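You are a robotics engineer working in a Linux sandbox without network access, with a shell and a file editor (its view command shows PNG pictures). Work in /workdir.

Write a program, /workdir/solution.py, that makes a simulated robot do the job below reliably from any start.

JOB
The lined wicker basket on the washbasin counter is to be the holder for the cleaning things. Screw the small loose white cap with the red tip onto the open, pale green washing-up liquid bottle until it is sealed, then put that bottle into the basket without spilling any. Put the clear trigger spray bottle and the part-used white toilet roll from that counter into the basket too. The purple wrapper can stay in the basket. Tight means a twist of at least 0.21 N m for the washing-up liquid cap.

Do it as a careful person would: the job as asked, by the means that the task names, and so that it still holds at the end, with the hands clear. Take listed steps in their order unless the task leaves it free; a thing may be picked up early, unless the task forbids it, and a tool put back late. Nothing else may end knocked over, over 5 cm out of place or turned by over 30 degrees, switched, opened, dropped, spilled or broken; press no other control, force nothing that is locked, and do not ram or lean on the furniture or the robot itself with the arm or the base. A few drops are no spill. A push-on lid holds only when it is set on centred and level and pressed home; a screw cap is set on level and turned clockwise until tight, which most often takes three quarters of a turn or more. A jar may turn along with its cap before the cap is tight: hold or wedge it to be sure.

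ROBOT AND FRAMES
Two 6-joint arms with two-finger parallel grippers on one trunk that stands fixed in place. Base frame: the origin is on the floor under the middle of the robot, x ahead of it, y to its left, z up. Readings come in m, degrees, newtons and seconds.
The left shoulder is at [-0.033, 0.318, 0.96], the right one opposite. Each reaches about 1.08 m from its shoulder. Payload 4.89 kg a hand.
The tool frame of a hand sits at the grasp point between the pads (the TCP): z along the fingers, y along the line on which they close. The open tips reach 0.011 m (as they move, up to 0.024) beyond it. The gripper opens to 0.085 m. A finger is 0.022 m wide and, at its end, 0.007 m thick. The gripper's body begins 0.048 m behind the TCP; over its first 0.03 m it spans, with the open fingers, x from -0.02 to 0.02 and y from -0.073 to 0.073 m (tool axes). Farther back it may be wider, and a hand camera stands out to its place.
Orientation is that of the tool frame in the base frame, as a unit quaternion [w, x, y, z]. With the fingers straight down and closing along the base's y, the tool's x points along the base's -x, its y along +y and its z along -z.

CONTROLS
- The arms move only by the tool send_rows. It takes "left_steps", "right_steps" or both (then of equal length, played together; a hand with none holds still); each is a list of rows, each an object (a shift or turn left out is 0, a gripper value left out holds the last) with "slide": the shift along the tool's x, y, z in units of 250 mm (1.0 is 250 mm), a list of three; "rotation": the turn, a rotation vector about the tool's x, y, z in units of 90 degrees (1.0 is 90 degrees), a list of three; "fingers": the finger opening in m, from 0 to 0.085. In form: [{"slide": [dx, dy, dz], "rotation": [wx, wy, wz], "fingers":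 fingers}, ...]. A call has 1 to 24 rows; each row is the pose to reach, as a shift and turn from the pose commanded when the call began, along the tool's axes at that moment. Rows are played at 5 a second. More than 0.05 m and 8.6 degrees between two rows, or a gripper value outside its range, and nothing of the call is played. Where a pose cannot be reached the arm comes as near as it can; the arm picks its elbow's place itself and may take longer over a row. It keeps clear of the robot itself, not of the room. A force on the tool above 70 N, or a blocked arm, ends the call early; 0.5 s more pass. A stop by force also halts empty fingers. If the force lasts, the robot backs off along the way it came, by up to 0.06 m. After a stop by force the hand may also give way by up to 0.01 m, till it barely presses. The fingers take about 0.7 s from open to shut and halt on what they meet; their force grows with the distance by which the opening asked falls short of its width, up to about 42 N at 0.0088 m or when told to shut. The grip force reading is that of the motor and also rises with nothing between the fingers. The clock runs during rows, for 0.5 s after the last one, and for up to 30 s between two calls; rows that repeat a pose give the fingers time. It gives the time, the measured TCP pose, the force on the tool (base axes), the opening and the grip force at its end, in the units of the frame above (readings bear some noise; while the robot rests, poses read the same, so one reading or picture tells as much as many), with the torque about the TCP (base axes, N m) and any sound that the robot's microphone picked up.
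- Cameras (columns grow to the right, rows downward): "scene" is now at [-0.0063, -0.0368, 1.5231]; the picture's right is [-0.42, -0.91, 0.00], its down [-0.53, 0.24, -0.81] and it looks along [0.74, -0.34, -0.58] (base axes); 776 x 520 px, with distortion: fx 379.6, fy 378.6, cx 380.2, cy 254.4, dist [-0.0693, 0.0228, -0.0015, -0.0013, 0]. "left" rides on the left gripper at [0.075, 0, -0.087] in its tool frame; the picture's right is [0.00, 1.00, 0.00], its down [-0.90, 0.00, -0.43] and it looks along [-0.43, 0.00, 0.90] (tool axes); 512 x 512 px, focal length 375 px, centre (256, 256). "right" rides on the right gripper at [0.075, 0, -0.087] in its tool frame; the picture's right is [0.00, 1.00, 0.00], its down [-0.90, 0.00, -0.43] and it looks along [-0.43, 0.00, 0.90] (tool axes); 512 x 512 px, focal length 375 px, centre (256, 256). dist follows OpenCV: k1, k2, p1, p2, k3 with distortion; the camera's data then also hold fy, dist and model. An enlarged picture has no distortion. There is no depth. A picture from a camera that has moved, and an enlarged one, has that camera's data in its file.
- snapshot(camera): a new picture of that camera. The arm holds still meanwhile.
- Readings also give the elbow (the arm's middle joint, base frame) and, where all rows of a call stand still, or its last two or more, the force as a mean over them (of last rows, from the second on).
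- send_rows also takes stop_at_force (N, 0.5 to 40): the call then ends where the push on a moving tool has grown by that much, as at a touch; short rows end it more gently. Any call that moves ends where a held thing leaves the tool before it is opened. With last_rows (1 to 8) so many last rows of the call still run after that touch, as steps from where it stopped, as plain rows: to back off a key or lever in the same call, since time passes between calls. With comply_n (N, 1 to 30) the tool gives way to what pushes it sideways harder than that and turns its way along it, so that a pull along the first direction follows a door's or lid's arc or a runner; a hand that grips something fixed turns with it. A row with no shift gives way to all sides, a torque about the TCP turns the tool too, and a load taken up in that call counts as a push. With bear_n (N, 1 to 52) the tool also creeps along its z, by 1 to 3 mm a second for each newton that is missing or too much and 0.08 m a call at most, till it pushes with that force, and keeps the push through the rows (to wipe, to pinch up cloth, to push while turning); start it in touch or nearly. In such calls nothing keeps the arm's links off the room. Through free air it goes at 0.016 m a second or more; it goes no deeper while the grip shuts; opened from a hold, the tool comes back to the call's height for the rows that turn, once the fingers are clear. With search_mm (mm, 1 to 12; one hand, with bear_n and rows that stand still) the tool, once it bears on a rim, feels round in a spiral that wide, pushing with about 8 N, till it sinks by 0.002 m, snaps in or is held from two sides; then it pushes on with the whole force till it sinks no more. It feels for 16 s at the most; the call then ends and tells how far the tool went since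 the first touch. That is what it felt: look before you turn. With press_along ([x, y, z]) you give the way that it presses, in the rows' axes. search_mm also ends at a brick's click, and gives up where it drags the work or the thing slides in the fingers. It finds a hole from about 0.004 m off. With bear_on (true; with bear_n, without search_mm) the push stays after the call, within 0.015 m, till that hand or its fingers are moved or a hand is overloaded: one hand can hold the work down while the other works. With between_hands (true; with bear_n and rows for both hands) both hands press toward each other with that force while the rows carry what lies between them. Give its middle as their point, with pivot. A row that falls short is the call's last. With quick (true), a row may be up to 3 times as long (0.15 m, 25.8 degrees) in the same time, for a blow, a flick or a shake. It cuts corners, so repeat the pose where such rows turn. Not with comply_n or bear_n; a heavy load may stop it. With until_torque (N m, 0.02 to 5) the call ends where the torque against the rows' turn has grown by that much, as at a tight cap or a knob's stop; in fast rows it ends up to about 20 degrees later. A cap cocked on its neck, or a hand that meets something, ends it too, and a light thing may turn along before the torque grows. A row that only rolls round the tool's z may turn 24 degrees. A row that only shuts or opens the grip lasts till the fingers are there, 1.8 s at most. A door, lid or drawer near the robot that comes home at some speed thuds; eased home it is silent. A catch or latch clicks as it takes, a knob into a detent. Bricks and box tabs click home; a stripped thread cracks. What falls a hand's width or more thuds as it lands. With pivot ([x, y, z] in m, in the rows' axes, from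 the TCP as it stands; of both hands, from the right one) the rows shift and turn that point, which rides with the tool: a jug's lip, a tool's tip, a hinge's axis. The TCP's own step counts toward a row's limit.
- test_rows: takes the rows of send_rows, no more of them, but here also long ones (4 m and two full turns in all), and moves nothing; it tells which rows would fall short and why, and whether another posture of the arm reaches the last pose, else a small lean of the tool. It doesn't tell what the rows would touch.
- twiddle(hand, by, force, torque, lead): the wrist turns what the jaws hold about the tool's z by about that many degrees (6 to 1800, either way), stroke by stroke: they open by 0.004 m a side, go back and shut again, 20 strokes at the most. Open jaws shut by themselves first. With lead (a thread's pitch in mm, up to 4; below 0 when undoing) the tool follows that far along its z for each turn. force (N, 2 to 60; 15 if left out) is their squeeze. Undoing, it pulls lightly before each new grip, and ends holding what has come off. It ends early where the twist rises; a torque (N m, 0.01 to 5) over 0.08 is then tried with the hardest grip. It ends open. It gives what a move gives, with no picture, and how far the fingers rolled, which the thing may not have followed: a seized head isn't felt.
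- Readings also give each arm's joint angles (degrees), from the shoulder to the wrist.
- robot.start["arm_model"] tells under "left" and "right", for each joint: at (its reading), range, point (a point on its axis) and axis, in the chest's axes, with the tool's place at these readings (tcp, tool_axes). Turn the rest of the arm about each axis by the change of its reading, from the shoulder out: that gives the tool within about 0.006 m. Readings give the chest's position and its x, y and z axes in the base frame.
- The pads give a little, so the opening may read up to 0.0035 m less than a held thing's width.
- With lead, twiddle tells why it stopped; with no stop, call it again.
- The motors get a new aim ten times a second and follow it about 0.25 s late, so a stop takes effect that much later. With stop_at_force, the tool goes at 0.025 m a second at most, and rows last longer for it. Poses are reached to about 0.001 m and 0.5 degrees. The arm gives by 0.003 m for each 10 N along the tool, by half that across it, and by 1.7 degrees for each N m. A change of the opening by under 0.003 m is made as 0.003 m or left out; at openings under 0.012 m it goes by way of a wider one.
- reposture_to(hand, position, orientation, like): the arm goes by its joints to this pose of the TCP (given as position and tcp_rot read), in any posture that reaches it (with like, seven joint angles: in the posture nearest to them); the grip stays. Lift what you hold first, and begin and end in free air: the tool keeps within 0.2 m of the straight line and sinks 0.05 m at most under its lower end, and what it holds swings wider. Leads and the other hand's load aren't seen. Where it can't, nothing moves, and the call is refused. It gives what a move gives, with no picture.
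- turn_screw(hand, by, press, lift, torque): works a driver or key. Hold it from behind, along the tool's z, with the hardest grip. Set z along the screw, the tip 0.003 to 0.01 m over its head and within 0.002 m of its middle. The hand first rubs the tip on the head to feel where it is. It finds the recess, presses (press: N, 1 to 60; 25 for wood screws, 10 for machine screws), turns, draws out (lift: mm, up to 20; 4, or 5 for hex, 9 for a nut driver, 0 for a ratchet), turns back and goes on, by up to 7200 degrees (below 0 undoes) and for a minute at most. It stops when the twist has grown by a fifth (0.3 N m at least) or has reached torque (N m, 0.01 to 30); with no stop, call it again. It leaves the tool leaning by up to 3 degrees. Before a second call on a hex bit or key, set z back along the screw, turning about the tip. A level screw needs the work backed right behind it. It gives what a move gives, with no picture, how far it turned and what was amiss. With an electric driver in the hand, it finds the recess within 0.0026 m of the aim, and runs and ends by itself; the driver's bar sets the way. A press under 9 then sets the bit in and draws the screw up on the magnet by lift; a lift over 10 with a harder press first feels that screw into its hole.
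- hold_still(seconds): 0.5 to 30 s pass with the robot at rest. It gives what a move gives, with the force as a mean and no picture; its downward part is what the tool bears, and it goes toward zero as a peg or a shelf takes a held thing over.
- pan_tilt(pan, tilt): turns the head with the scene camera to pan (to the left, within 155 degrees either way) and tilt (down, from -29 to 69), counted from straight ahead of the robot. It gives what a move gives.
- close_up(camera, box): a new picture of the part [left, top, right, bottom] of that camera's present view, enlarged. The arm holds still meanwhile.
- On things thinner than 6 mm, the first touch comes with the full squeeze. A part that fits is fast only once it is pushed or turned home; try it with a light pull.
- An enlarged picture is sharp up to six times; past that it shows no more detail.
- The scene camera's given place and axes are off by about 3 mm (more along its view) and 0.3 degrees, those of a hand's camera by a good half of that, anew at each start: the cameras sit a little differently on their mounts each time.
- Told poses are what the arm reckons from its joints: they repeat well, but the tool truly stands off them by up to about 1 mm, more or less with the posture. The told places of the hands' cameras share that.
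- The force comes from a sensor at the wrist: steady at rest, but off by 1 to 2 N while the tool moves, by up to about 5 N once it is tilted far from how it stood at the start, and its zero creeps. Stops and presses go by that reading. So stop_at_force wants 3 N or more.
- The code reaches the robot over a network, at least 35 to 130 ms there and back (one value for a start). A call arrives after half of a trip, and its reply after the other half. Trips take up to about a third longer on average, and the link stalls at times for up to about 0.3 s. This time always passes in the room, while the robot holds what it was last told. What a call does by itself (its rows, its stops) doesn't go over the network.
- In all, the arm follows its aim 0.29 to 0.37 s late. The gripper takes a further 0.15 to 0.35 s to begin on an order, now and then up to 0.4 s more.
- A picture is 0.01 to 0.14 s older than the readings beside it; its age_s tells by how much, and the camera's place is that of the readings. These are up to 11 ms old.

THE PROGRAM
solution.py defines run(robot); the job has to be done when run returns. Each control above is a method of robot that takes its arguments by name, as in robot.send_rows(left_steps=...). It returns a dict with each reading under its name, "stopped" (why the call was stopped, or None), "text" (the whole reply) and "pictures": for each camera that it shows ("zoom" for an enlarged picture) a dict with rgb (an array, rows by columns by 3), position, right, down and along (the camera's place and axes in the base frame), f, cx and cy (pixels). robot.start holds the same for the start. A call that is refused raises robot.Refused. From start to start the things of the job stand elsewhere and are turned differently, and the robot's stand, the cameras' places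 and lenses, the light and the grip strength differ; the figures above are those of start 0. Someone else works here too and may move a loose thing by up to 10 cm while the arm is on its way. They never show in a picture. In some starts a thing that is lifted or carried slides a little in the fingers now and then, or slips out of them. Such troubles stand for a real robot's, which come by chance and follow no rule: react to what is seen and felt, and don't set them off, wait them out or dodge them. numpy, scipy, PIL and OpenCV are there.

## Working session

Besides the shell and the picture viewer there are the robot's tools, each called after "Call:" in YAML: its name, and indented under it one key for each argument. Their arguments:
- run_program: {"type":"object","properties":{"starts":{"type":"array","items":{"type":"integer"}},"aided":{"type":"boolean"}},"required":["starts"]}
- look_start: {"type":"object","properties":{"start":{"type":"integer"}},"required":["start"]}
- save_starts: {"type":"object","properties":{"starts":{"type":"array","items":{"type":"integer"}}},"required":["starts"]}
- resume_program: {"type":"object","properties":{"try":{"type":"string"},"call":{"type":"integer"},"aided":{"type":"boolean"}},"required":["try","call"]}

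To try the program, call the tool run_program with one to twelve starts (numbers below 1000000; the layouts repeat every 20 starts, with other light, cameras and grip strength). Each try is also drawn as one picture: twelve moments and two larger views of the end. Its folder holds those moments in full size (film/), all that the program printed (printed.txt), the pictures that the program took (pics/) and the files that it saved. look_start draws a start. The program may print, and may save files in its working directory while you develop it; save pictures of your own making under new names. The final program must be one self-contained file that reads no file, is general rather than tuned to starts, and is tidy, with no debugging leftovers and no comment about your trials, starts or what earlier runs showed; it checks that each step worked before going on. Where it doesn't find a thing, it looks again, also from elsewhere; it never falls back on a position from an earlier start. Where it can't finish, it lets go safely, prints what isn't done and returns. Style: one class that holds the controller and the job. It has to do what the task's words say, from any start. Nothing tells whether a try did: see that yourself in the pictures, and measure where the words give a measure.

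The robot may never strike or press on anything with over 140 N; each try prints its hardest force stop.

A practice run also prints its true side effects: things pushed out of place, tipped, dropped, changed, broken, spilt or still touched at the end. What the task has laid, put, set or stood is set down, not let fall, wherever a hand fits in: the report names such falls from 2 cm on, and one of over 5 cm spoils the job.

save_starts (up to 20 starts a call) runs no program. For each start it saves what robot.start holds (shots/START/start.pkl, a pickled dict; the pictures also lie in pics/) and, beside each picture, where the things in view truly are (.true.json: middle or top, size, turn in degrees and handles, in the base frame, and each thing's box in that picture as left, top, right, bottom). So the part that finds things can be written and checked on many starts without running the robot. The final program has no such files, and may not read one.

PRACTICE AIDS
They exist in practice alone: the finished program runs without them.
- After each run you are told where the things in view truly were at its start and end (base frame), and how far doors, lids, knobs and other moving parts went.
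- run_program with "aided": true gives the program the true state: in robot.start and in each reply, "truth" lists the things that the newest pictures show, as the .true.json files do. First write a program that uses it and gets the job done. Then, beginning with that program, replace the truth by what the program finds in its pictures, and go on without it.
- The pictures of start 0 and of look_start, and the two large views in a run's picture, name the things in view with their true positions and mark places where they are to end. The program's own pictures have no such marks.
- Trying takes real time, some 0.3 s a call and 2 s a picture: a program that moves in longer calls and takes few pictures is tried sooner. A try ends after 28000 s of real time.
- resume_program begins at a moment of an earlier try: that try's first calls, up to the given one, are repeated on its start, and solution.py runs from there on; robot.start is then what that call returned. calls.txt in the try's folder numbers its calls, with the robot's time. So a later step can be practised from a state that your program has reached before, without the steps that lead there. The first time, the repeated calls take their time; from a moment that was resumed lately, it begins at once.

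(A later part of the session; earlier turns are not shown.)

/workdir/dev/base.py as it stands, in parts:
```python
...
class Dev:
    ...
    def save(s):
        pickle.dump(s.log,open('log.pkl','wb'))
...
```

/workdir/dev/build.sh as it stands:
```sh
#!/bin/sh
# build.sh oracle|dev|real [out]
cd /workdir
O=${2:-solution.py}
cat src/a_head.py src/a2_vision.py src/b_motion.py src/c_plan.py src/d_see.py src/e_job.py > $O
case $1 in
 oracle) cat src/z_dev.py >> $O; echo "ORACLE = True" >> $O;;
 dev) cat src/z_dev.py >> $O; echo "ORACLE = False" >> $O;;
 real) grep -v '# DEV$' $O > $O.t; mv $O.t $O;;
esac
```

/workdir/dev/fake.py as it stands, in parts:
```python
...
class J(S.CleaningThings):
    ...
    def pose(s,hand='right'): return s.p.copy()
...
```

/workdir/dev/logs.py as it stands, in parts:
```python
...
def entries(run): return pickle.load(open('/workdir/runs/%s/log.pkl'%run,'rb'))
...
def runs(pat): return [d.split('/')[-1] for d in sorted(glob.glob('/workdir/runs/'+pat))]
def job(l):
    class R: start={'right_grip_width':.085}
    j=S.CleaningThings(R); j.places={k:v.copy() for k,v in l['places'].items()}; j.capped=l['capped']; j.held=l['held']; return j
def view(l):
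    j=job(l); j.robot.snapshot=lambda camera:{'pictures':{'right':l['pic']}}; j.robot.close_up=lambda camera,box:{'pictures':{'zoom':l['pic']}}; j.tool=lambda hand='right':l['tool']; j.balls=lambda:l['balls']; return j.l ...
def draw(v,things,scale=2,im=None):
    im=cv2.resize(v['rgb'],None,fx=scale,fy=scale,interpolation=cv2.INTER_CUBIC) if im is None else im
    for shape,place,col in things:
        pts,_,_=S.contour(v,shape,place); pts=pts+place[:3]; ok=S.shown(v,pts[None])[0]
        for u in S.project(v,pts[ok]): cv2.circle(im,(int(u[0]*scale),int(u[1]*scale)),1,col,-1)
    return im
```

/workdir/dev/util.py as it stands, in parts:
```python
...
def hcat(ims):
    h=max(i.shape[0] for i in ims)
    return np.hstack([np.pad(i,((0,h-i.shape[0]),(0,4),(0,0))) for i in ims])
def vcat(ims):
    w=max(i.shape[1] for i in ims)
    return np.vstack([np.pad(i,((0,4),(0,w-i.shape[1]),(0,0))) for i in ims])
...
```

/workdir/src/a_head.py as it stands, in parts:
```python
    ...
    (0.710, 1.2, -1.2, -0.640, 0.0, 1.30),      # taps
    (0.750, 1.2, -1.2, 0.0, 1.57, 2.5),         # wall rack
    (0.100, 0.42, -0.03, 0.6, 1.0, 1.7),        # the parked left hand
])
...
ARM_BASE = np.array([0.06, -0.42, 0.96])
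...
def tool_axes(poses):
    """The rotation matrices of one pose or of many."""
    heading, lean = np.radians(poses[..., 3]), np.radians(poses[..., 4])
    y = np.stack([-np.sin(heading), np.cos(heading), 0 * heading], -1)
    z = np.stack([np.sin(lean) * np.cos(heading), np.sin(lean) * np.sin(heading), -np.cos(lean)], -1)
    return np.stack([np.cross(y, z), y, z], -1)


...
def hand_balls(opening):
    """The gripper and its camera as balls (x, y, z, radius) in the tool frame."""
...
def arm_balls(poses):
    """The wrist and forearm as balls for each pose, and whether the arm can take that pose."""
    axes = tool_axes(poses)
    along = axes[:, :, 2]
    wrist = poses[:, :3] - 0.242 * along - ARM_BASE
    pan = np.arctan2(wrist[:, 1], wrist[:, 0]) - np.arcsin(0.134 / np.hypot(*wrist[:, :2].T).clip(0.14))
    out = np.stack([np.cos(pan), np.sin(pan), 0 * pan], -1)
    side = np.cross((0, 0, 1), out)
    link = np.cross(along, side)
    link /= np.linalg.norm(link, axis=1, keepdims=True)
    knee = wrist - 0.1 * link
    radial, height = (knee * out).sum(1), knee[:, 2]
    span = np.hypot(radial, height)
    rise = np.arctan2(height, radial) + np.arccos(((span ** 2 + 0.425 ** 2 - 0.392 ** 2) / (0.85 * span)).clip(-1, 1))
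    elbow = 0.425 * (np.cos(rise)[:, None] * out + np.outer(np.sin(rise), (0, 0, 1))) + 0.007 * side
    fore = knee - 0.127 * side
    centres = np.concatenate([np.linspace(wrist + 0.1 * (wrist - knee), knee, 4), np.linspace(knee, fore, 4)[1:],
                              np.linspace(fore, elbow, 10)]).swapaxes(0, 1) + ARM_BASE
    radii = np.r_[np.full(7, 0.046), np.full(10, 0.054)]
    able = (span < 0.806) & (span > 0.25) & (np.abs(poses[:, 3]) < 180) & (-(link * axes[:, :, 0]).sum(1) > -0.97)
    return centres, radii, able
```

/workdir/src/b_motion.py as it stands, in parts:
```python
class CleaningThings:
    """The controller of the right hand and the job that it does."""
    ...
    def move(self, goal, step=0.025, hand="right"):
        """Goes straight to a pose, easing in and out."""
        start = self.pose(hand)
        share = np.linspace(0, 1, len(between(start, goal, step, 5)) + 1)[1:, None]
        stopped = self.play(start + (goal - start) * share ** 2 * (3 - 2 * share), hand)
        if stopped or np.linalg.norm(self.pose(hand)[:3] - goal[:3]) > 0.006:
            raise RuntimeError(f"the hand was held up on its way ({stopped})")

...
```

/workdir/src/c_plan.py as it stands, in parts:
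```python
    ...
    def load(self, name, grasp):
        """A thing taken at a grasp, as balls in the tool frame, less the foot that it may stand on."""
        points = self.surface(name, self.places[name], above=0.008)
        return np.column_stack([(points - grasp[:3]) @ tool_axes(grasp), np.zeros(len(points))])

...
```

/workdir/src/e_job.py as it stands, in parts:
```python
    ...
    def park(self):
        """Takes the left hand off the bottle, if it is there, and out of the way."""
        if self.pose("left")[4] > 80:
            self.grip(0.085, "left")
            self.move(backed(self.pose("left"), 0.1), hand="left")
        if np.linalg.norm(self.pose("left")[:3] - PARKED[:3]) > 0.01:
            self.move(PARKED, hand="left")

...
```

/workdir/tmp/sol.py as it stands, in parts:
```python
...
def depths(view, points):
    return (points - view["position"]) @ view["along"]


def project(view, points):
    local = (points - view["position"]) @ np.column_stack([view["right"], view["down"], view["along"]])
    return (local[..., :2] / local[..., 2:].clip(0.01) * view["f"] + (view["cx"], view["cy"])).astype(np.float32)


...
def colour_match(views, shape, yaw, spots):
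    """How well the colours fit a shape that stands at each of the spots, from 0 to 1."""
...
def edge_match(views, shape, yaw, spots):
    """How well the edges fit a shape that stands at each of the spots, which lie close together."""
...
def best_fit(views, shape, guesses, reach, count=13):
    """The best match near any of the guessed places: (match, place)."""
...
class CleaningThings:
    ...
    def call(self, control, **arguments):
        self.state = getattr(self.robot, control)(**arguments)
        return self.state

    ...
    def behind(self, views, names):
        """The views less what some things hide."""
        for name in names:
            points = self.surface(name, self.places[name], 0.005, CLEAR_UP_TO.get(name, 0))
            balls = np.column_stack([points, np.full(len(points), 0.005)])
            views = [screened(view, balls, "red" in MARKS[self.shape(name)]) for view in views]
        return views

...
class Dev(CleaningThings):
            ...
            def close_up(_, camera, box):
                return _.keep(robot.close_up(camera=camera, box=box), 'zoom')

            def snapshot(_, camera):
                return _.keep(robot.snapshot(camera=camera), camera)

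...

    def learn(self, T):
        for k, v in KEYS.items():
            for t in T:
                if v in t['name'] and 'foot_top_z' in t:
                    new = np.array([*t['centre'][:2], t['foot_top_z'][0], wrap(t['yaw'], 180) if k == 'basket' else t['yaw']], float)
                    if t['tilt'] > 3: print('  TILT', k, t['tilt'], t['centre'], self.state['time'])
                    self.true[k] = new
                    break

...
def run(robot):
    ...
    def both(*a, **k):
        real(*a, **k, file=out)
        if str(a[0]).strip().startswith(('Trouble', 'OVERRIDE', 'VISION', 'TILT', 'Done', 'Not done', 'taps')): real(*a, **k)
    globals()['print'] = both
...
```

View /workdir/runs/023_start301/film.png

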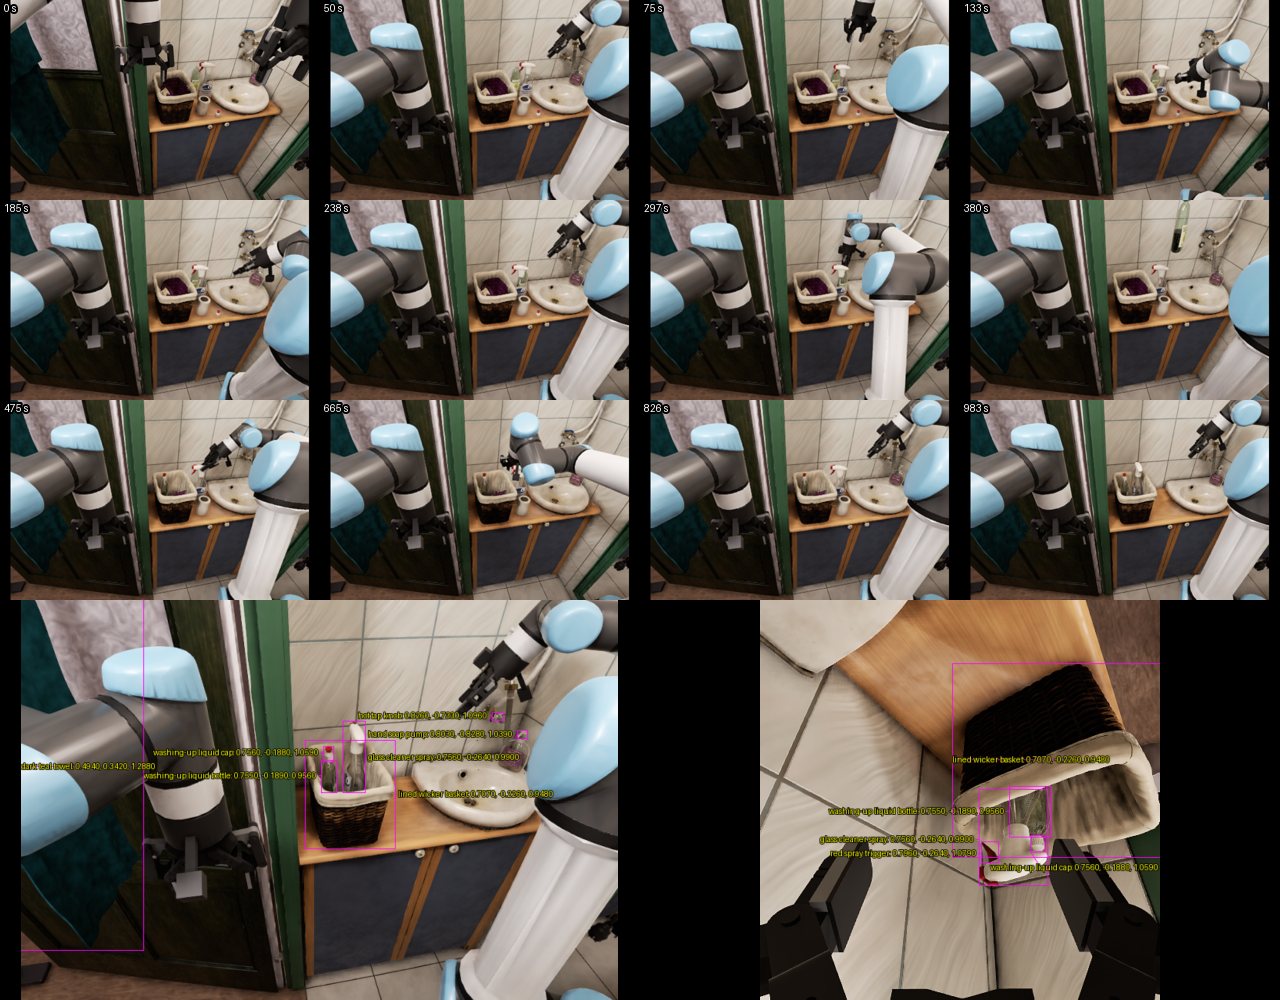

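```bash
cd /workdir; awk '{print}' runs/023_start301/calls.txt | grep -nE " (47[0-9]|48[0-9])\.[0-9]" | cut -c1-220 | head -20; cat > tmp/m.py <<'E'
import sys; sys.path.insert(0,'tmp')
import numpy as np, sol as S
np.set_printoptions(precision=3,suppress=True)
for p in ([.7468,-.4017,1.125,75,40],[.7468,-.4017,1.32,75,40],[.7468,-.4017,1.34,75,40],[.745,-.196,1.282,-65,20]):
    c,r,a=S.arm_balls(np.array([p])); print(p,a,c[0,[0,3,6,16]], np.linalg.norm(c[0,6]-S.ARM_BASE))
E
python tmp/m.py
```

```text
210:210 472.7 s send_rows
211:211 474.8 s send_rows
212:212 476.3 s send_rows
213:213 481.8 s send_rows
214:214 484.9 s send_rows
215:215 488.1 s send_rows
216:216 489.4 s send_rows
[0.7468, -0.4017, 1.125, 75, 40] [ True] [[ 0.716 -0.556  1.309]
 [ 0.615 -0.513  1.322]
 [ 0.565 -0.629  1.322]
 [ 0.206 -0.475  1.355]] 0.6560247840836809
[0.7468, -0.4017, 1.32, 75, 40] [ True] [[ 0.716 -0.556  1.504]
 [ 0.615 -0.513  1.517]
 [ 0.565 -0.629  1.517]
 [ 0.246 -0.492  1.335]] 0.7808366812700042
[0.7468, -0.4017, 1.34, 75, 40] [ True] [[ 0.716 -0.556  1.524]
 [ 0.615 -0.513  1.537]
 [ 0.565 -0.629  1.537]
 [ 0.262 -0.499  1.325]] 0.7952355015128967
[0.745, -0.196, 1.282, -65, 20] [False] [[ 0.72  -0.119  1.51 ]
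 [ 0.613 -0.145  1.502]
 [ 0.644 -0.268  1.502]
 [ 0.331 -0.346  1.279]] 0.811157413500891
```

```bash
cd /workdir; cat > solution.py <<'E'
import numpy as np, cv2
def run(robot):
    s=robot.start
    print(s['text'][:1200])
    robot.pan_tilt(pan=-35,tilt=0)
    p=robot.snapshot(camera='scene')['pictures']['scene']
    p=robot.close_up(camera='scene',box=[200,100,580,420])
    for i in range(6):
        r=robot.send_rows(right_steps=[{'slide':[-0.004*np.sin(np.radians(40))/.25*-1*-1*-1*-1,0,-0.004*np.cos(np.radians(40))/.25]}])
        print(r['stopped'],r['right_position'],r['right_ft_force'],r['right_joint angles'] if 'right_joint angles' in r else '',r['right_elbow'])
E
```

```text
(no output)
```

Call:
resume_program:
  try: "023_start301"
  call: 213

```text
start 301: the program ran to its end; ended at 490 s after 9 calls; force stops 0; side effects: spray is still touched; picture: runs/024_start301/film.png
truly, at the start (base frame, m): washing-up liquid bottle middle [0.87, -0.422, 0.944], turned -88.0 degrees; lined wicker basket middle [0.707, -0.226, 0.948], turned 180.0 degrees; glass cleaner spray middle [0.775, -0.445, 0.978], turned -105.0 degrees; part-used toilet roll middle [0.665, -0.4, 0.896], turned 137.0 degrees; dark teal towel middle [0.494, 0.342, 1.288], its own corners [[0.611, 0.316, 0.894], [0.387, 0.371, 0.885], [0.362, 0.341, 1.284], [0.593, 0.292, 1.274]], 7% lying open
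truly, at the end (base frame, m): washing-up liquid bottle middle [0.755, -0.189, 0.956], turned -10.0 degrees; lined wicker basket middle [0.707, -0.226, 0.948], turned 180.0 degrees; glass cleaner spray middle [0.739, -0.382, 1.211], turned -105.0 degrees; part-used toilet roll middle [0.665, -0.4, 0.896], turned 137.0 degrees; red spray trigger middle [0.751, -0.344, 1.3], turned to -0.0 degrees (shut 0.0, open 22.0); tapered orange beaker middle [0.827, -0.338, 1.628], turned -121.0 degrees; speckled cat mug middle [0.801, -0.403, 1.642], turned 25.0 degrees; dark brown mug middle [0.771, -0.523, 1.65], turned -152.0 degrees; blue tap lever middle [0.849, -0.704, 1.248], turned to 0.0 degrees (shut 0.0, open 90.0); ribbed orange beaker middle [0.786, -0.226, 1.632], turned -107.0 degrees; washing-up liquid cap middle [0.756, -0.188, 1.059], turned -56.0 degrees; dark teal towel middle [0.494, 0.342, 1.288], its own corners [[0.611, 0.316, 0.894], [0.387, 0.371, 0.885], [0.362, 0.341, 1.284], [0.593, 0.292, 1.274]], 7% lying open
truly, parts that move: red spray trigger turns from 0 (shut) to 22 (open) degrees: -0 at the start, -0 to -0 on the way, -0 at the end; blue tap lever turns from 0 (shut) to 90 (open) degrees: 0 at the start, 0 to 0 on the way, 0 at the end; hot tap knob turns from 0 (shut) to 90 (open) degrees: 0 at the start, 0 to 0 on the way, 0 at the end
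time: 481.8
left_position: [0.2989, 0.0696, 1.1493]
left_tcp_rot: [-0.001, -0.003, 1.0, 0.0]
left_ft_force: [0.3, -0.2, 0.0]
left_moment: [0.02, 0.07, -0.02]
left_grip_width: 0.0847
left_grasp_force: 0.0
left_joint angles: [37.3, -12.1, 0.0, 99.8, 87.6, 90.0, 37.6]
left_elbow: [-0.015, 0.4689, 1.3761]
right_position: [0.7398, -0.3974, 1.3217]
right_tcp_rot: [0.27, -0.57, 0.747, 0.21]
right_ft_force: [1.2, -0.9, -2.1]
right_moment: [0.01, 0.17, 0.14]
right_grip_width: 0.0258
right_grasp_force: 40.5
right_joint angles: [-23.1, 26.7, 0.0, 36.1, 55.9, 50.5, -100.3]
right_elbow: [0.2382, -0.4889, 1.3401]
right joints allow a turn about the tool's z of: [270.0, -70.0]
the right wrist leant on something, up to 22 N
chest position: [0.0002, -0.0001, 0.9601]
chest axes: [[1.0, 0.0001, 0.0], [-0.0001, 1.0, 0.0001], [0.0, -0.0001, 1.0]]
head pan, tilt: [-9.9, 38.1]
stops so far: 1
stopped in row 13 (right hand): the arm was blocked (hand on something outside); the commanded pose is now the measured one
None [0.7403, -0.3972, 1.3254] [1.2, -0.2, -2.7] [-23.1, 27.1, 0.0, 34.8, 55.1, 50.5, -100.3] [0.2409, -0.4899, 1.3379]
None [0.74, -0.3971, 1.3303] [0.6, -0.6, -2.8] [-23.1, 27.7, 0.0, 33.1, 53.9, 50.5, -100.3] [0.244, -0.4911, 1.3361]
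None [0.7401, -0.3978, 1.334] [0.6, -0.3, -2.5] [-23.2, 28.2, 0.0, 31.7, 53.0, 50.5, -100.3] [0.247, -0.492, 1.3349]
None [0.7387, -0.3963, 1.3365] [0.8, -0.7, -2.9] [-23.1, 28.7, 0.0, 30.4, 51.8, 50.4, -100.3] [0.2502, -0.494, 1.3331]
stopped in row 1 (right hand): the arm was blocked (hand on something outside); the commanded pose is now the measured one [0.7385, -0.3954, 1.337] [-0.1, -0.1, -2.9] [-23.0, 28.8, 0.0, 30.2, 51.5, 50.4, -100.2] [0.251, -0.494, 1.3322]
stopped in row 1 (right hand): the arm was blocked (hand on something outside); the commanded pose is now the measured one [0.7391, -0.3933, 1.338] [0.9, -1.1, -2.2] [-22.9, 29.2, 0.0, 29.3, 50.7, 50.3, -100.1] [0.2539, -0.494, 1.331]
```

```bash
cd /workdir; ls runs/024_start301/pics; python - <<'E'
import cv2,glob,numpy as np
f=sorted(glob.glob('runs/024_start301/pics/*.png')); print(f)
E
```

```text
250_scene.json
250_scene.png
251_zoom.json
251_zoom.png
['runs/024_start301/pics/250_scene.png', 'runs/024_start301/pics/251_zoom.png']
```

View /workdir/runs/024_start301/pics/251_zoom.png

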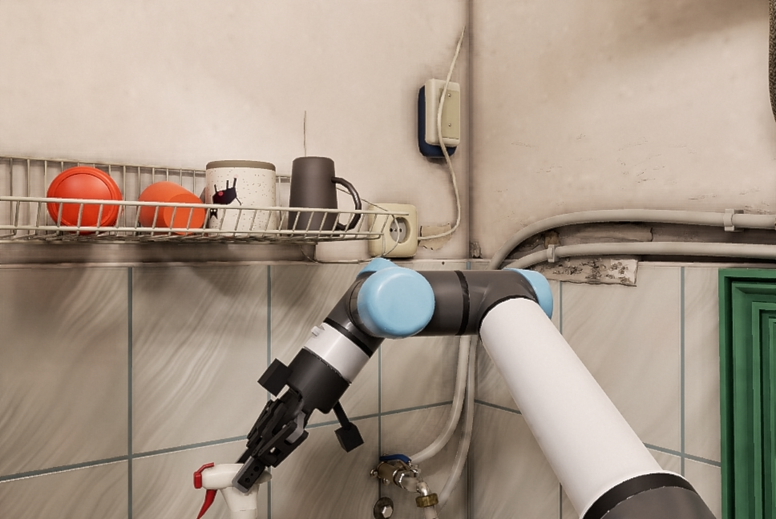

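```bash
cd /workdir; cat runs/024_start301/pics/251_zoom.json | head -c 700; echo; cat > tmp/m.py <<'E'
import sys,json,cv2; sys.path.insert(0,'tmp')
import numpy as np, sol as S
np.set_printoptions(precision=3,suppress=True)
c=json.load(open('runs/024_start301/pics/251_zoom.json')); c=c.get('camera',c)
v={k:np.array(c[k]) for k in ('position','right','down','along','f','cx','cy')}
def ray(u,w): return v['along']+v['right']*(u-v['cx'])/v['f']+v['down']*(w-v['cy'])/v['f']
for nm,u,w in (('rack bottom L',5,238),('rack bottom R',378,235),('rack top front L',5,198),('rack top front R',392,213),('back bottom',5,243),('mug base',312,232),('white',340,262),('bluecap',378,258),('near wrist top',396,267)):
    d=ray(u,w); print(nm,[ (v['position']+d*(x-v['position'][0])/d[0]).round(3).tolist() for x in (.7,.77,.897)])
im=cv2.imread('runs/024_start301/pics/251_zoom.png'); im=cv2.resize(im,None,fx=2,fy=2,interpolation=cv2.INTER_CUBIC)
p=np.array([[0.7398,-0.3974,1.3217,74.8,40.]])
C,R,a=S.arm_balls(p); B=S.hand_balls(.026); C=np.vstack([C[0],B[:,:3]@S.tool_axes(p[0]).T+p[0,:3]]); R=np.r_[R,B[:,3]]
for cc,r,u in zip(C,R,S.project(v,C)): cv2.circle(im,(int(u[0]*2),int(u[1]*2)),int(2*v['f']*r/S.depths(v,cc)),(0,0,255),1)
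cv2.imwrite('tmp/h.png',im[300:1040,300:1400])
E
python tmp/m.py
```

```text
{"position": [-0.0121, -0.0516, 1.58], "right": [-0.5721, -0.8202, 0.0], "down": [-0.0005, 0.0003, -1.0], "along": [0.8202, -0.5721, -0.0006], "f": 684.8, "cx": 371.0, "cy": 249.7, "age_s": 0.031}
rack bottom L [[0.7, -0.136, 1.59], [0.77, -0.144, 1.591], [0.897, -0.16, 1.593]]
rack bottom R [[0.7, -0.559, 1.598], [0.77, -0.609, 1.6], [0.897, -0.7, 1.603]]
rack top front L [[0.7, -0.136, 1.627], [0.77, -0.145, 1.632], [0.897, -0.16, 1.64]]
rack top front R [[0.7, -0.581, 1.627], [0.77, -0.634, 1.632], [0.897, -0.728, 1.64]]
back bottom [[0.7, -0.136, 1.586], [0.77, -0.144, 1.586], [0.897, -0.16, 1.587]]
mug base [[0.7, -0.462, 1.601], [0.77, -0.503, 1.603], [0.897, -0.576, 1.606]]
white [[0.7, -0.502, 1.564], [0.77, -0.546, 1.563], [0.897, -0.626, 1.56]]
bluecap [[0.7, -0.559, 1.569], [0.77, -0.609, 1.568], [0.897, -0.7, 1.566]]
near wrist top [[0.7, -0.588, 1.557], [0.77, -0.641, 1.555], [0.897, -0.736, 1.551]]
```

View /workdir/tmp/h.png

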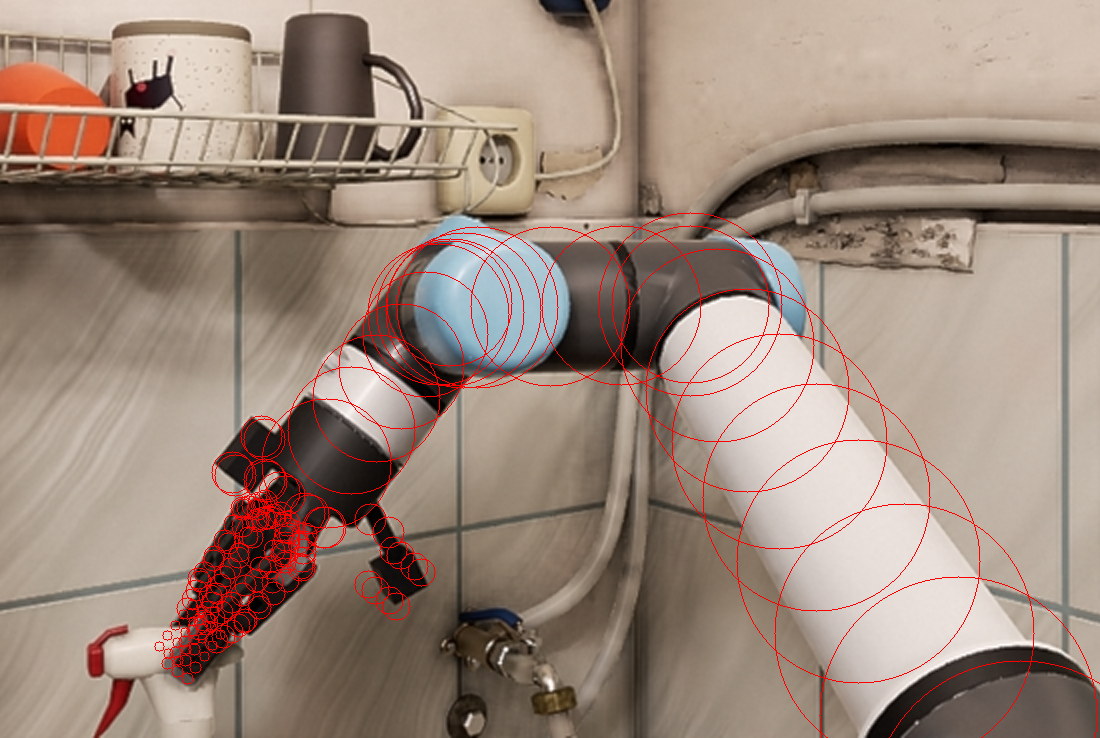

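```bash
cd /workdir; dev/build.sh real tmp/real.py; python - <<'E'
s=open('tmp/real.py').read()
s=s[:s.rindex('def run(robot)')]+'''
def run(robot):
    j=CleaningThings(robot)
    j.park()
    j.move(np.array([.62,-.36,1.28,0,60.]))
    j.move(np.array([.68,-.36,1.32,0,105.]))
    robot.snapshot(camera='right')
    j.move(np.array([.70,-.36,1.32,0,125.]))
    robot.snapshot(camera='right')
    robot.pan_tilt(pan=-22,tilt=0)
    robot.close_up(camera='scene',box=[150,100,610,420])
'''
open('solution.py','w').write(s)
E
```

```text
(no output)
```

Call:
run_program:
  starts: [301]
  aided: true

```text
start 301: the program ran to its end; ended at 13 s after 8 calls; force stops 0; side effects: none; picture: runs/025_start301/film.png
truly, at the start (base frame, m): washing-up liquid bottle middle [0.87, -0.422, 0.944], turned -88.0 degrees; lined wicker basket middle [0.707, -0.226, 0.948], turned 180.0 degrees; glass cleaner spray middle [0.775, -0.445, 0.978], turned -105.0 degrees; part-used toilet roll middle [0.665, -0.4, 0.896], turned 137.0 degrees; dark teal towel middle [0.494, 0.342, 1.288], its own corners [[0.611, 0.316, 0.894], [0.387, 0.371, 0.885], [0.362, 0.341, 1.284], [0.593, 0.292, 1.274]], 7% lying open
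truly, at the end (base frame, m): washing-up liquid bottle middle [0.87, -0.422, 0.944], turned -88.0 degrees; lined wicker basket middle [0.707, -0.226, 0.948], turned 180.0 degrees; glass cleaner spray middle [0.775, -0.445, 0.978], turned -105.0 degrees; part-used toilet roll middle [0.665, -0.4, 0.896], turned 137.0 degrees; red spray trigger middle [0.785, -0.407, 1.068], turned to -0.0 degrees (shut 0.0, open 22.0); tapered orange beaker middle [0.827, -0.338, 1.628], turned -121.0 degrees; speckled cat mug middle [0.801, -0.403, 1.642], turned 25.0 degrees; ribbed orange beaker middle [0.786, -0.226, 1.632], turned -107.0 degrees; dark teal towel middle [0.494, 0.342, 1.288], its own corners [[0.611, 0.316, 0.894], [0.387, 0.371, 0.885], [0.362, 0.341, 1.284], [0.593, 0.292, 1.274]], 7% lying open; dark brown mug middle [0.771, -0.523, 1.65], turned -152.0 degrees; blue tap lever middle [0.849, -0.704, 1.248], turned to 0.0 degrees (shut 0.0, open 90.0); purple toilet roll pack middle [0.707, -0.229, 0.928]
truly, parts that move: red spray trigger turns from 0 (shut) to 22 (open) degrees: -0 at the start, -0 to -0 on the way, -0 at the end; blue tap lever turns from 0 (shut) to 90 (open) degrees: 0 at the start, 0 to 0 on the way, 0 at the end
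```

```bash
cd /workdir; ls runs/025_start301/pics; cat > tmp/m.py <<'E'
import sys,json,cv2,glob; sys.path.insert(0,'tmp')
import numpy as np, sol as S
ims=[]
for f in sorted(glob.glob('runs/025_start301/pics/*right.png'))[-2:]+glob.glob('runs/025_start301/pics/*zoom.png'):
    c=json.load(open(f[:-3]+'json')); v={k:np.array(c[k]) for k in ('position','right','down','along','f','cx','cy')}
    im=cv2.imread(f)
    for x,z,col in ((.66,1.627,(0,0,255)),(.70,1.627,(0,255,0)),(.74,1.627,(255,0,0))):
        for u in S.project(v,np.array([(x,y,z) for y in np.arange(-.6,-.05,.02)])): cv2.circle(im,(int(u[0]),int(u[1])),2,col,-1)
    ims.append(im[:512])
cv2.imwrite('tmp/h.png',np.hstack(ims))
E
python tmp/m.py
```

```text
000_left.json
000_left.png
000_right.json
000_right.png
000_scene.json
000_scene.png
005_right.json
005_right.png
007_right.json
007_right.png
010_zoom.json
010_zoom.png
```

View /workdir/tmp/h.png

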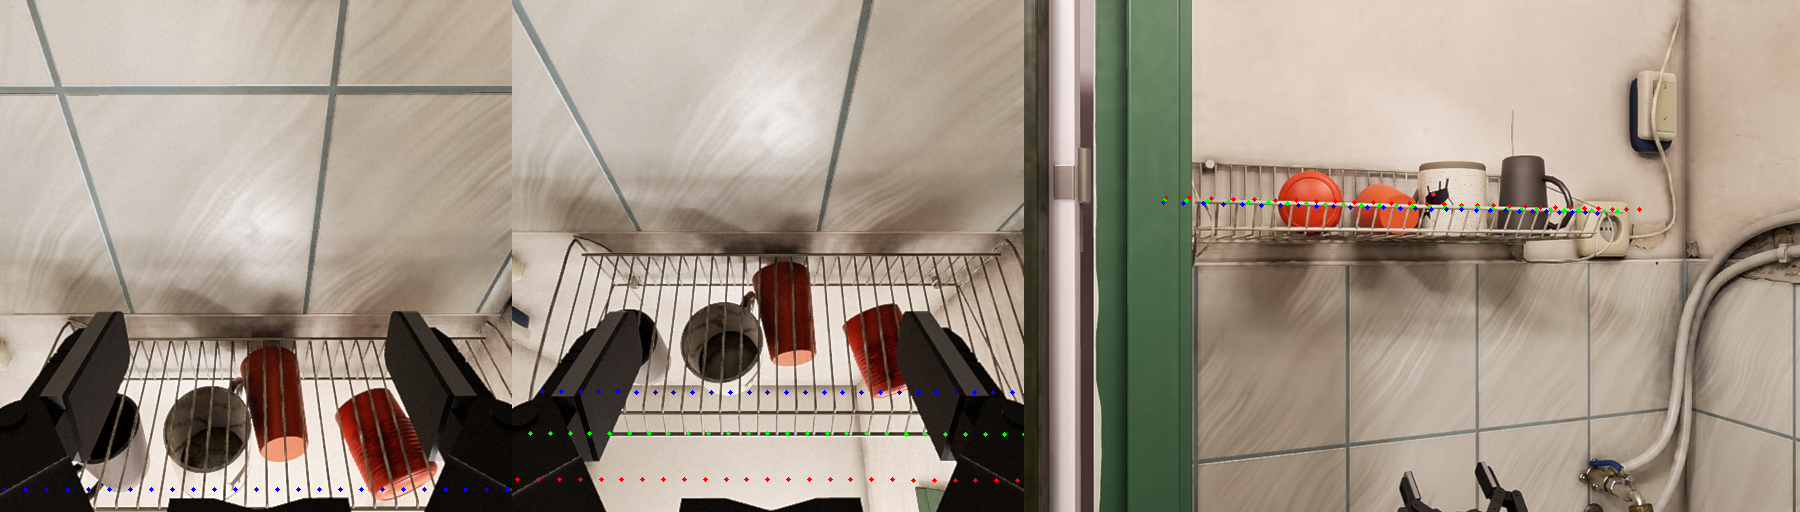

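```bash
cd /workdir; python - <<'E'
def sub(f,a,b):
    s=open(f).read(); assert s.count(a)==1,(f,a,s.count(a)); open(f,'w').write(s.replace(a,b))
sub('src/a_head.py','''    (0.750, 1.2, -1.2, 0.0, 1.57, 2.5),         # wall rack
''','''    (0.697, 1.2, -1.2, 0.0, 1.587, 2.5),        # wall rack and its brackets
    (0.800, 1.2, -1.2, 0.0, 1.560, 2.5),
''')
sub('src/a_head.py','''    centres = np.concatenate([np.linspace(wrist + 0.1 * (wrist - knee), knee, 4), np.linspace(knee, fore, 4)[1:],
                              np.linspace(fore, elbow, 10)]).swapaxes(0, 1) + ARM_BASE
    radii = np.r_[np.full(7, 0.046), np.full(10, 0.054)]
''','''    centres = np.concatenate([[wrist - 0.02 * along], np.linspace(wrist, knee, 4), np.linspace(knee, fore, 4)[1:],
                              np.linspace(fore, elbow, 10)]).swapaxes(0, 1) + ARM_BASE
    radii = np.r_[np.full(8, 0.046), np.full(10, 0.054)]
''')
sub('src/z_dev.py','''    def learn(self, T):''','''    def call(self, control, **a):
        r = super().call(control, **a)
        for line in r['text'].split('\\n'):
            if 'leant' in line or 'sound' in line or 'heard' in line or 'thud' in line or 'crack' in line or 'short' in line: print('NOTE', line, r['time'], self.pose().round(3))
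        return r

    def learn(self, T):''')
sub('src/z_dev.py',"('Trouble', ","('NOTE', 'Trouble', ")
sub('src/z_dev.py',"if t['tilt'] > 3:","if t['tilt'] > 8:")
E
dev/build.sh dev tmp/sol.py; (OMP_NUM_THREADS=1 python dev/fake.py 0 1 2 3 4 5 6 7 8 9 > tmp/f1.txt 2>&1 &  OMP_NUM_THREADS=1 python dev/fake.py 10 11 12 13 14 15 16 17 18 19 > tmp/f2.txt 2>&1; wait); cat tmp/f1.txt tmp/f2.txt
```

```text
0 6s OK cap h-10 l0 r16 | arc 50..-40 | capped b h10 l20 r22 m95>h-30 r16 | spray h5 l30 r25>h8 r25 | roll h60 l10 r13>h-1 r6 
1 39s OK spray h75 l0 r25>h75 r25 at [ 0.75 -0.39] | bottle h20 l20 r9>h20 r10 at [ 0.825 -0.45 ] | cap h100 l0 r18 | arc 50..-40 | capped b h-10 l30 r10 m33>h78 r19 | spray h75 l40 r19>h0 r25 | roll h30 l10 r15>h1 r6 
2 26s OK spray h14 l0 r25>h14 r25 at [ 0.735 -0.45 ] | bottle h-30 l20 r10>h-30 r14 at [ 0.825 -0.375] | cap h-40 l0 r15 | arc 50..-20 | capped b h-30 l30 r17 m34>h80 r25 | spray h14 l40 r25>h11 r25 | roll h10 l10 r20>h10 r6 
3 9s OK cap h-10 l0 r16 | arc 50..-40 | capped b h-50 l30 r18 m35>h65 r25 | spray h-8 l40 r25>h3 r25 | roll h0 l10 r18>h-5 r6 
4 8s OK cap h30 l0 r6 | arc 50..-40 | capped b h-60 l20 r25 m60>h95 r25 | spray h14 l20 r25>h0 r25 | roll h0 l10 r25>h0 r6 
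5 7s OK cap h-40 l0 r19 | arc 110..20 | capped b h-50 l20 r19 m35>h70 r24 | spray h14 l30 r25>h0 r25 | roll h50 l10 r18>h2 r6 
6 14s OK spray h14 l0 r25>h14 r25 at [ 0.735 -0.45 ] | bottle h-30 l20 r15>h-30 r14 at [ 0.825 -0.375] | cap h50 l0 r10 | arc 50..-20 | capped b h-40 l20 r19 m3>h25 r18 | spray h14 l30 r25>h-13 r25 | roll h0 l10 r25>h-13 r6 
7 9s OK cap h50 l0 r13 | arc 50..-40 | capped b h-10 l20 r18 m129>h-2 r17 | spray h-15 l30 r25>h12 r25 | roll h0 l10 r15>h3 r6 
8 7s OK cap h-40 l0 r21 | arc 110..20 | capped b h-60 l30 r20 m25>h63 r22 | spray h14 l40 r25>h3 r25 | roll h0 l10 r25>h4 r6 
9 10s OK spray h14 l0 r25>h14 r25 at [ 0.75 -0.45] | bottle h-30 l20 r9>h-30 r15 at [ 0.825 -0.375] | cap h-40 l0 r8 | arc 50..0 | capped b h-60 l40 r18 m58>h93 r6 | spray h14 l30 r25>h0 r25 | roll h20 l10 r21>h1 r6 
10 8s OK cap h-40 l0 r20 | arc 110..20 | capped b h-50 l20 r19 m35>h70 r24 | spray h14 l30 r25>h0 r25 | roll h30 l10 r15>h2 r6 
11 9s OK bottle h0 l10 r22>h0 r21 at [ 0.825 -0.345] | cap h-30 l0 r9 | arc 50..-40 | capped b h-40 l20 r17 m4>h40 r18 | spray h18 l30 r25>h1 r25 | roll h0 l10 r25>h1 r6 
12 8s OK cap h-50 l0 r15 | arc 110..20 | capped b h-50 l20 r19 m35>h70 r24 | spray h14 l30 r25>h0 r25 | roll h30 l10 r15>h1 r6 
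13 8s OK cap h50 l0 r10 | arc 110..20 | capped b h-50 l20 r19 m35>h70 r24 | spray h14 l30 r25>h0 r25 | roll h20 l10 r19>h0 r6 
14 16s OK bottle h-20 l20 r15>h-20 r14 at [ 0.825 -0.36 ] | cap h-40 l0 r17 | arc 50..-40 | capped b h-50 l30 r11 m-10>h35 r19 | spray h-65 l30 r25>h8 r25 | roll h30 l10 r19>h2 r6 
15 8s OK cap h30 l0 r6 | arc 110..20 | capped b h-50 l20 r19 m35>h78 r24 | spray h14 l30 r25>h8 r25 | roll h0 l10 r25>h8 r6 
16 8s OK cap h-50 l0 r20 | arc 110..20 | capped b h-50 l20 r19 m35>h80 r24 | spray h14 l30 r25>h10 r25 | roll h30 l10 r19>h9 r6 
17 10s OK cap h130 l0 r12 | arc 110..20 | capped b h-50 l20 r19 m35>h-9 r25 | spray h14 l50 r25>h99 r25 | roll h20 l0 r20>h92 r5 
18 9s OK cap h-60 l0 r9 | arc 110..20 | capped b h-50 l20 r19 m35>h70 r24 | spray h14 l30 r25>h0 r25 | roll h20 l10 r16>h-1 r6 
19 9s OK bottle h0 l20 r18>h0 r25 at [ 0.825 -0.375] | cap h50 l0 r5 | arc 50..-40 | capped b h20 l20 r25 m100>h-25 r17 | spray h-8 l30 r25>h0 r25 | roll h10 l10 r16>h-1 r6 
```

```bash
cd /workdir; for s in 300 307 309; do echo == $s; grep -v survey runs/023_start$s/full.txt | cut -c1-150 | grep -E "confirm|twist|down|regrip|stroke|left|lifted"; done; grep -h survey runs/023_start30[1]/full.txt | tail -8;  grep -h survey runs/023_start30[079]/full.txt | awk '{k=$2; m=substr($3,2); if(!(k in lo)||m<lo[k])lo[k]=m} END{for(k in lo)print k,lo[k]}'
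```

```text
== 300
   confirm:cap cap m0.44 [ 0.618 -0.48 ]
   confirm:bottle bottle m0.14 [ 0.816 -0.378] err -1.4 -0.9 y-1
  stroke 90 [  0.8154  -0.3779   1.0558 -39.7703  -0.1078] False 30.4
  stroke 180 [  0.8157  -0.3781   1.0551 -39.8781  -0.0391] False 29.5
  stroke 253 [  0.8156  -0.3788   1.0541 -22.8446   0.1123] True 29.7
   confirm:bottle bottle m0.47 [ 0.815 -0.378] err -2.0 0.0 y-6
  lifted 0.0248 30.0 [0.4, -0.1, -3.1]
  left 0.0448 16.3 [-0.0221  0.0053] [1.0, -0.8, -2.9] [0.0, 1.5, -1.2]
   twist [0.029 0.041] 94.9 [-0.4, -2.4, -4.4] 0.0444
   twist [0.093 0.018] 91.2 [-1.4, -1.3, -6.0] 0.044
   twist [0.155 0.089] 88.4 [-1.3, -1.2, -6.3] 0.044
   twist [0.2   0.152] 85.2 [-2.4, -1.4, -6.8] 0.044
   twist [0.236 0.214] 82.5 [-2.9, -1.3, -6.6] 0.044
   twist [0.277 0.254] 79.4 [-2.7, -1.0, -7.1] 0.044
   twist [0.337 0.326] 76.3 [-2.7, -1.4, -7.0] 0.044
  regrip 0.0252 0.044 [0.1, -0.6, -0.5] [0.0, 0.7, -0.8]
  down [-0.0002 -0.0003  0.004   0.228   0.1281] [0.6, 0.3, 1.0] 0.0248
   confirm:spray spray m0.32 [ 0.766 -0.479] err -3.4 0.7 y1
  lifted 0.026 29.7 [0.6, -0.6, -3.7]
  down [-0.     -0.0001  0.0082  0.074   0.0125] [0.9, -0.6, -1.4] 0.026
   confirm:roll roll m0.71 [ 0.665 -0.374] err -2.3 -2.5 y-0
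  lifted 0.0608 7.8 [0.5, -0.5, -1.5]
  down [ 0.0004 -0.0006  0.0005 -0.0603  0.0656] [0.2, 0.0, -0.5] 0.0608
== 307
   confirm:cap cap m0.37 [ 0.618 -0.479]
   confirm:bottle bottle m0.15 [ 0.764 -0.377] err -2.0 0.5 y-7
  stroke 90 [  0.7681  -0.3757   1.0548 -39.9826   0.411 ] False 37.6
  stroke 180 [  0.7679  -0.3766   1.0549 -40.2399   0.5774] False 37.6
  stroke 247 [  0.7673  -0.3762   1.0535 -17.3791   0.0346] True 37.3
   confirm:bottle bottle m0.56 [ 0.766 -0.373] err -0.5 1.5 y-3
  lifted 0.0247 38.1 [-0.5, 2.0, -2.2]
  left 0.0445 16.8 [-0.0102  0.031 ] [-0.3, 1.2, -1.8] [-1.0, 0.3, 3.0]
   twist [0.131 0.051] -44.1 [1.1, 2.6, -2.4] 0.0441
   twist [0.19 0.14] -47.0 [1.4, 2.1, -0.9] 0.0441
   twist [0.236 0.163] -50.0 [0.1, 2.5, -2.5] 0.0437
   twist [0.268 0.22 ] -53.1 [2.3, 1.8, -3.0] 0.0441
   twist [0.333 0.229] -56.1 [1.1, 2.3, -3.7] 0.0441
   twist [0.38  0.258] -59.2 [2.3, 1.5, -2.9] 0.0441
   twist [0.419 0.32 ] -62.0 [2.4, 1.3, -3.9] 0.0441
  regrip 0.0247 0.0437 [0.8, 2.5, 0.9] [-1.9, -0.7, 3.0]
  down [ 0.0004  0.0003  0.0007 -0.3058  0.5444] [0.2, 1.7, 0.8] 0.0247
   confirm:spray spray m0.31 [ 0.791 -0.471] err 1.7 1.7 y0
  lifted 0.0258 37.6 [-0.4, 2.5, -2.8]
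  down [0.0003 0.0001 0.0007 0.0704 0.0256] [-0.3, 2.7, -0.9] 0.0258
   confirm:roll roll m0.69 [ 0.614 -0.391] err 0.5 1.3 y0
  lifted 0.0608 8.0 [0.0, 1.1, -0.2]
  down [-0.0004 -0.0002 -0.0006  0.059   0.0019] [-0.2, 1.0, 0.3] 0.0604
== 309
   confirm:spray spray m0.25 [ 0.758 -0.441] err -0.5 2.0 y-2
   confirm:bottle bottle m0.37 [ 0.866 -0.429] err -1.3 -0.8 y-10
   confirm:cap cap m0.38 [ 0.617 -0.481]
   confirm:bottle bottle m0.21 [ 0.822 -0.361] err -2.3 -1.5 y-9
  stroke 50 [ 0.8218 -0.3615  1.0556 -0.1146  0.    ] False 30.9
  stroke 100 [ 0.8215 -0.3607  1.055   0.4584  0.    ] False 31.1
  stroke 150 [ 0.8213 -0.3603  1.0545  0.3433  0.458 ] False 30.4
  stroke 200 [ 0.8213 -0.361   1.0538 -0.1139  0.3435] False 31.0
  stroke 249 [ 0.8219 -0.3604  1.0539  0.9169  0.1164] True 31.0
   confirm:bottle bottle m0.18 [ 0.822 -0.358] err -0.7 2.0 y7
  lifted 0.0248 30.7 [-1.7, -0.6, -3.8]
  left 0.0456 18.9 [-0.0183  0.0113] [-1.6, -4.5, -1.0] [-0.3, -0.5, 0.1]
   twist [0.124 0.111] 47.5 [-2.4, -4.9, -2.4] 0.0456
   twist [0.189 0.182] 44.3 [-1.7, -6.3, -1.6] 0.0456
   twist [0.257 0.236] 41.1 [-1.4, -4.4, -2.0] 0.0452
   twist [0.284 0.237] 38.4 [-2.1, -4.6, -2.0] 0.0452
   twist [0.324 0.287] 35.1 [-1.9, -4.8, -1.6] 0.0456
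   twist [0.398 0.328] 32.1 [-3.5, -4.4, -3.0] 0.0456
  regrip 0.0248 0.0452 [-0.6, -2.0, 1.4] [-1.0, -2.4, -0.2]
  down [ 0.0003 -0.0007  0.0014  0.3665  0.1275] [0.9, -2.1, 3.0] 0.0248
   confirm:spray spray m0.24 [ 0.746 -0.429] err -5.1 -0.5 y-2
  lifted 0.026 31.2 [-0.8, -1.2, -2.9]
  down [ 0.0002  0.0002  0.0009  0.0619 -0.0873] [-0.8, -1.1, -2.3] 0.026
   confirm:roll roll m0.78 [ 0.612 -0.4  ] err -1.2 0.6 y-0
  lifted 0.0605 6.1 [0.0, -0.4, -1.0]
  down [ 0.0002  0.0003  0.0002 -0.0908  0.0435] [-0.2, -0.8, -0.6] 0.0608
   survey106 basket m0.45 [ 0.708 -0.227] err 1.4 -1.4 y0
   survey106 roll m0.77 [ 0.666 -0.399] err 0.8 0.6 y0
   survey106 bottle m0.45 [ 0.757 -0.189] err 1.5 0.2 y2
   survey106 spray m0.31 [ 0.759 -0.264] err 2.5 -0.3 y0
   survey113 basket m0.45 [ 0.708 -0.227] err 0.8 -1.1 y0
   survey113 roll m0.71 [ 0.663 -0.235] err -0.0 -3.5 y-0
   survey113 bottle m0.42 [ 0.756 -0.188] err 1.2 0.5 y6
   survey113 spray m0.36 [ 0.758 -0.264] err 2.1 -0.3 y0
roll 0.36
cap 0.31
basket 0.38
spray 0.27
bottle 0.30
```

```bash
cd /workdir; cat > tmp/h.py <<'E'
import sys; sys.path.insert(0,'dev')
from logs import *
ims=[]
for r in runs('02[0-3]*'):
    try: L=entries(r)
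    except Exception: continue
    for l in L:
        if l['tag']=='confirm:bottle' and l['held']:
            j=job(l); v=j.behind([view(l)],set(j.places)-{'bottle','cap'}); p=l['places']['bottle']; t=l['true']['bottle']
            m,q=S.best_fit(v,'bottle',[p],.008,33)
            print(r,round(m,2),'edge',S.edge_match(v,'bottle',q[3],q[None,:3]).round(2),'col',S.colour_match(v,'bottle',q[3],q[None,:3]).round(2),(1000*(q-t)[:2]).round(1),(1000*(p-t)[:2]).round(1))
            if r>'022': ims.append(draw(v[0],[('bottle',q,(255,0,0))],2)[250:850,280:744])
save('tmp/h.png',vcat([hcat(ims[:3]),hcat(ims[3:6])]))
E
python tmp/h.py
```

```text
020_start200 0.25 edge [0.4] col [0.33] [-1.3 -1.2] [-2.3  1.3]
020_start201 0.19 edge [0.41] col [0.17] [-1.4 -1.4] [-3.4  0.6]
020_start202 0.17 edge [0.4] col [0.11] [0.1 0.5] [1.6 1. ]
020_start203 0.32 edge [0.38] col [0.55] [-1.1 -1.1] [-0.6  1.4]
020_start204 0.12 edge [0.3] col [0.1] [4.  2.5] [2. 2.]
020_start205 0.27 edge [0.47] col [0.29] [1.1 1.3] [-2.4 -1.7]
022_start200 0.34 edge [0.48] col [0.39] [0.  0.3] [-1.   1.3]
022_start205 0.28 edge [0.46] col [0.31] [1.3 0.5] [-1.7 -2. ]
023_start300 0.14 edge [0.45] col [0.] [-1.4 -0.9] [-1.4  1.6]
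023_start301 0.14 edge [0.44] col [0.03] [-0.2 -0.2] [0.3 0.3]
023_start307 0.15 edge [0.33] col [0.15] [-2.   0.5] [-1.  2.]
023_start309 0.21 edge [0.33] col [0.34] [-2.3 -1.5] [-1.3  1. ]
```

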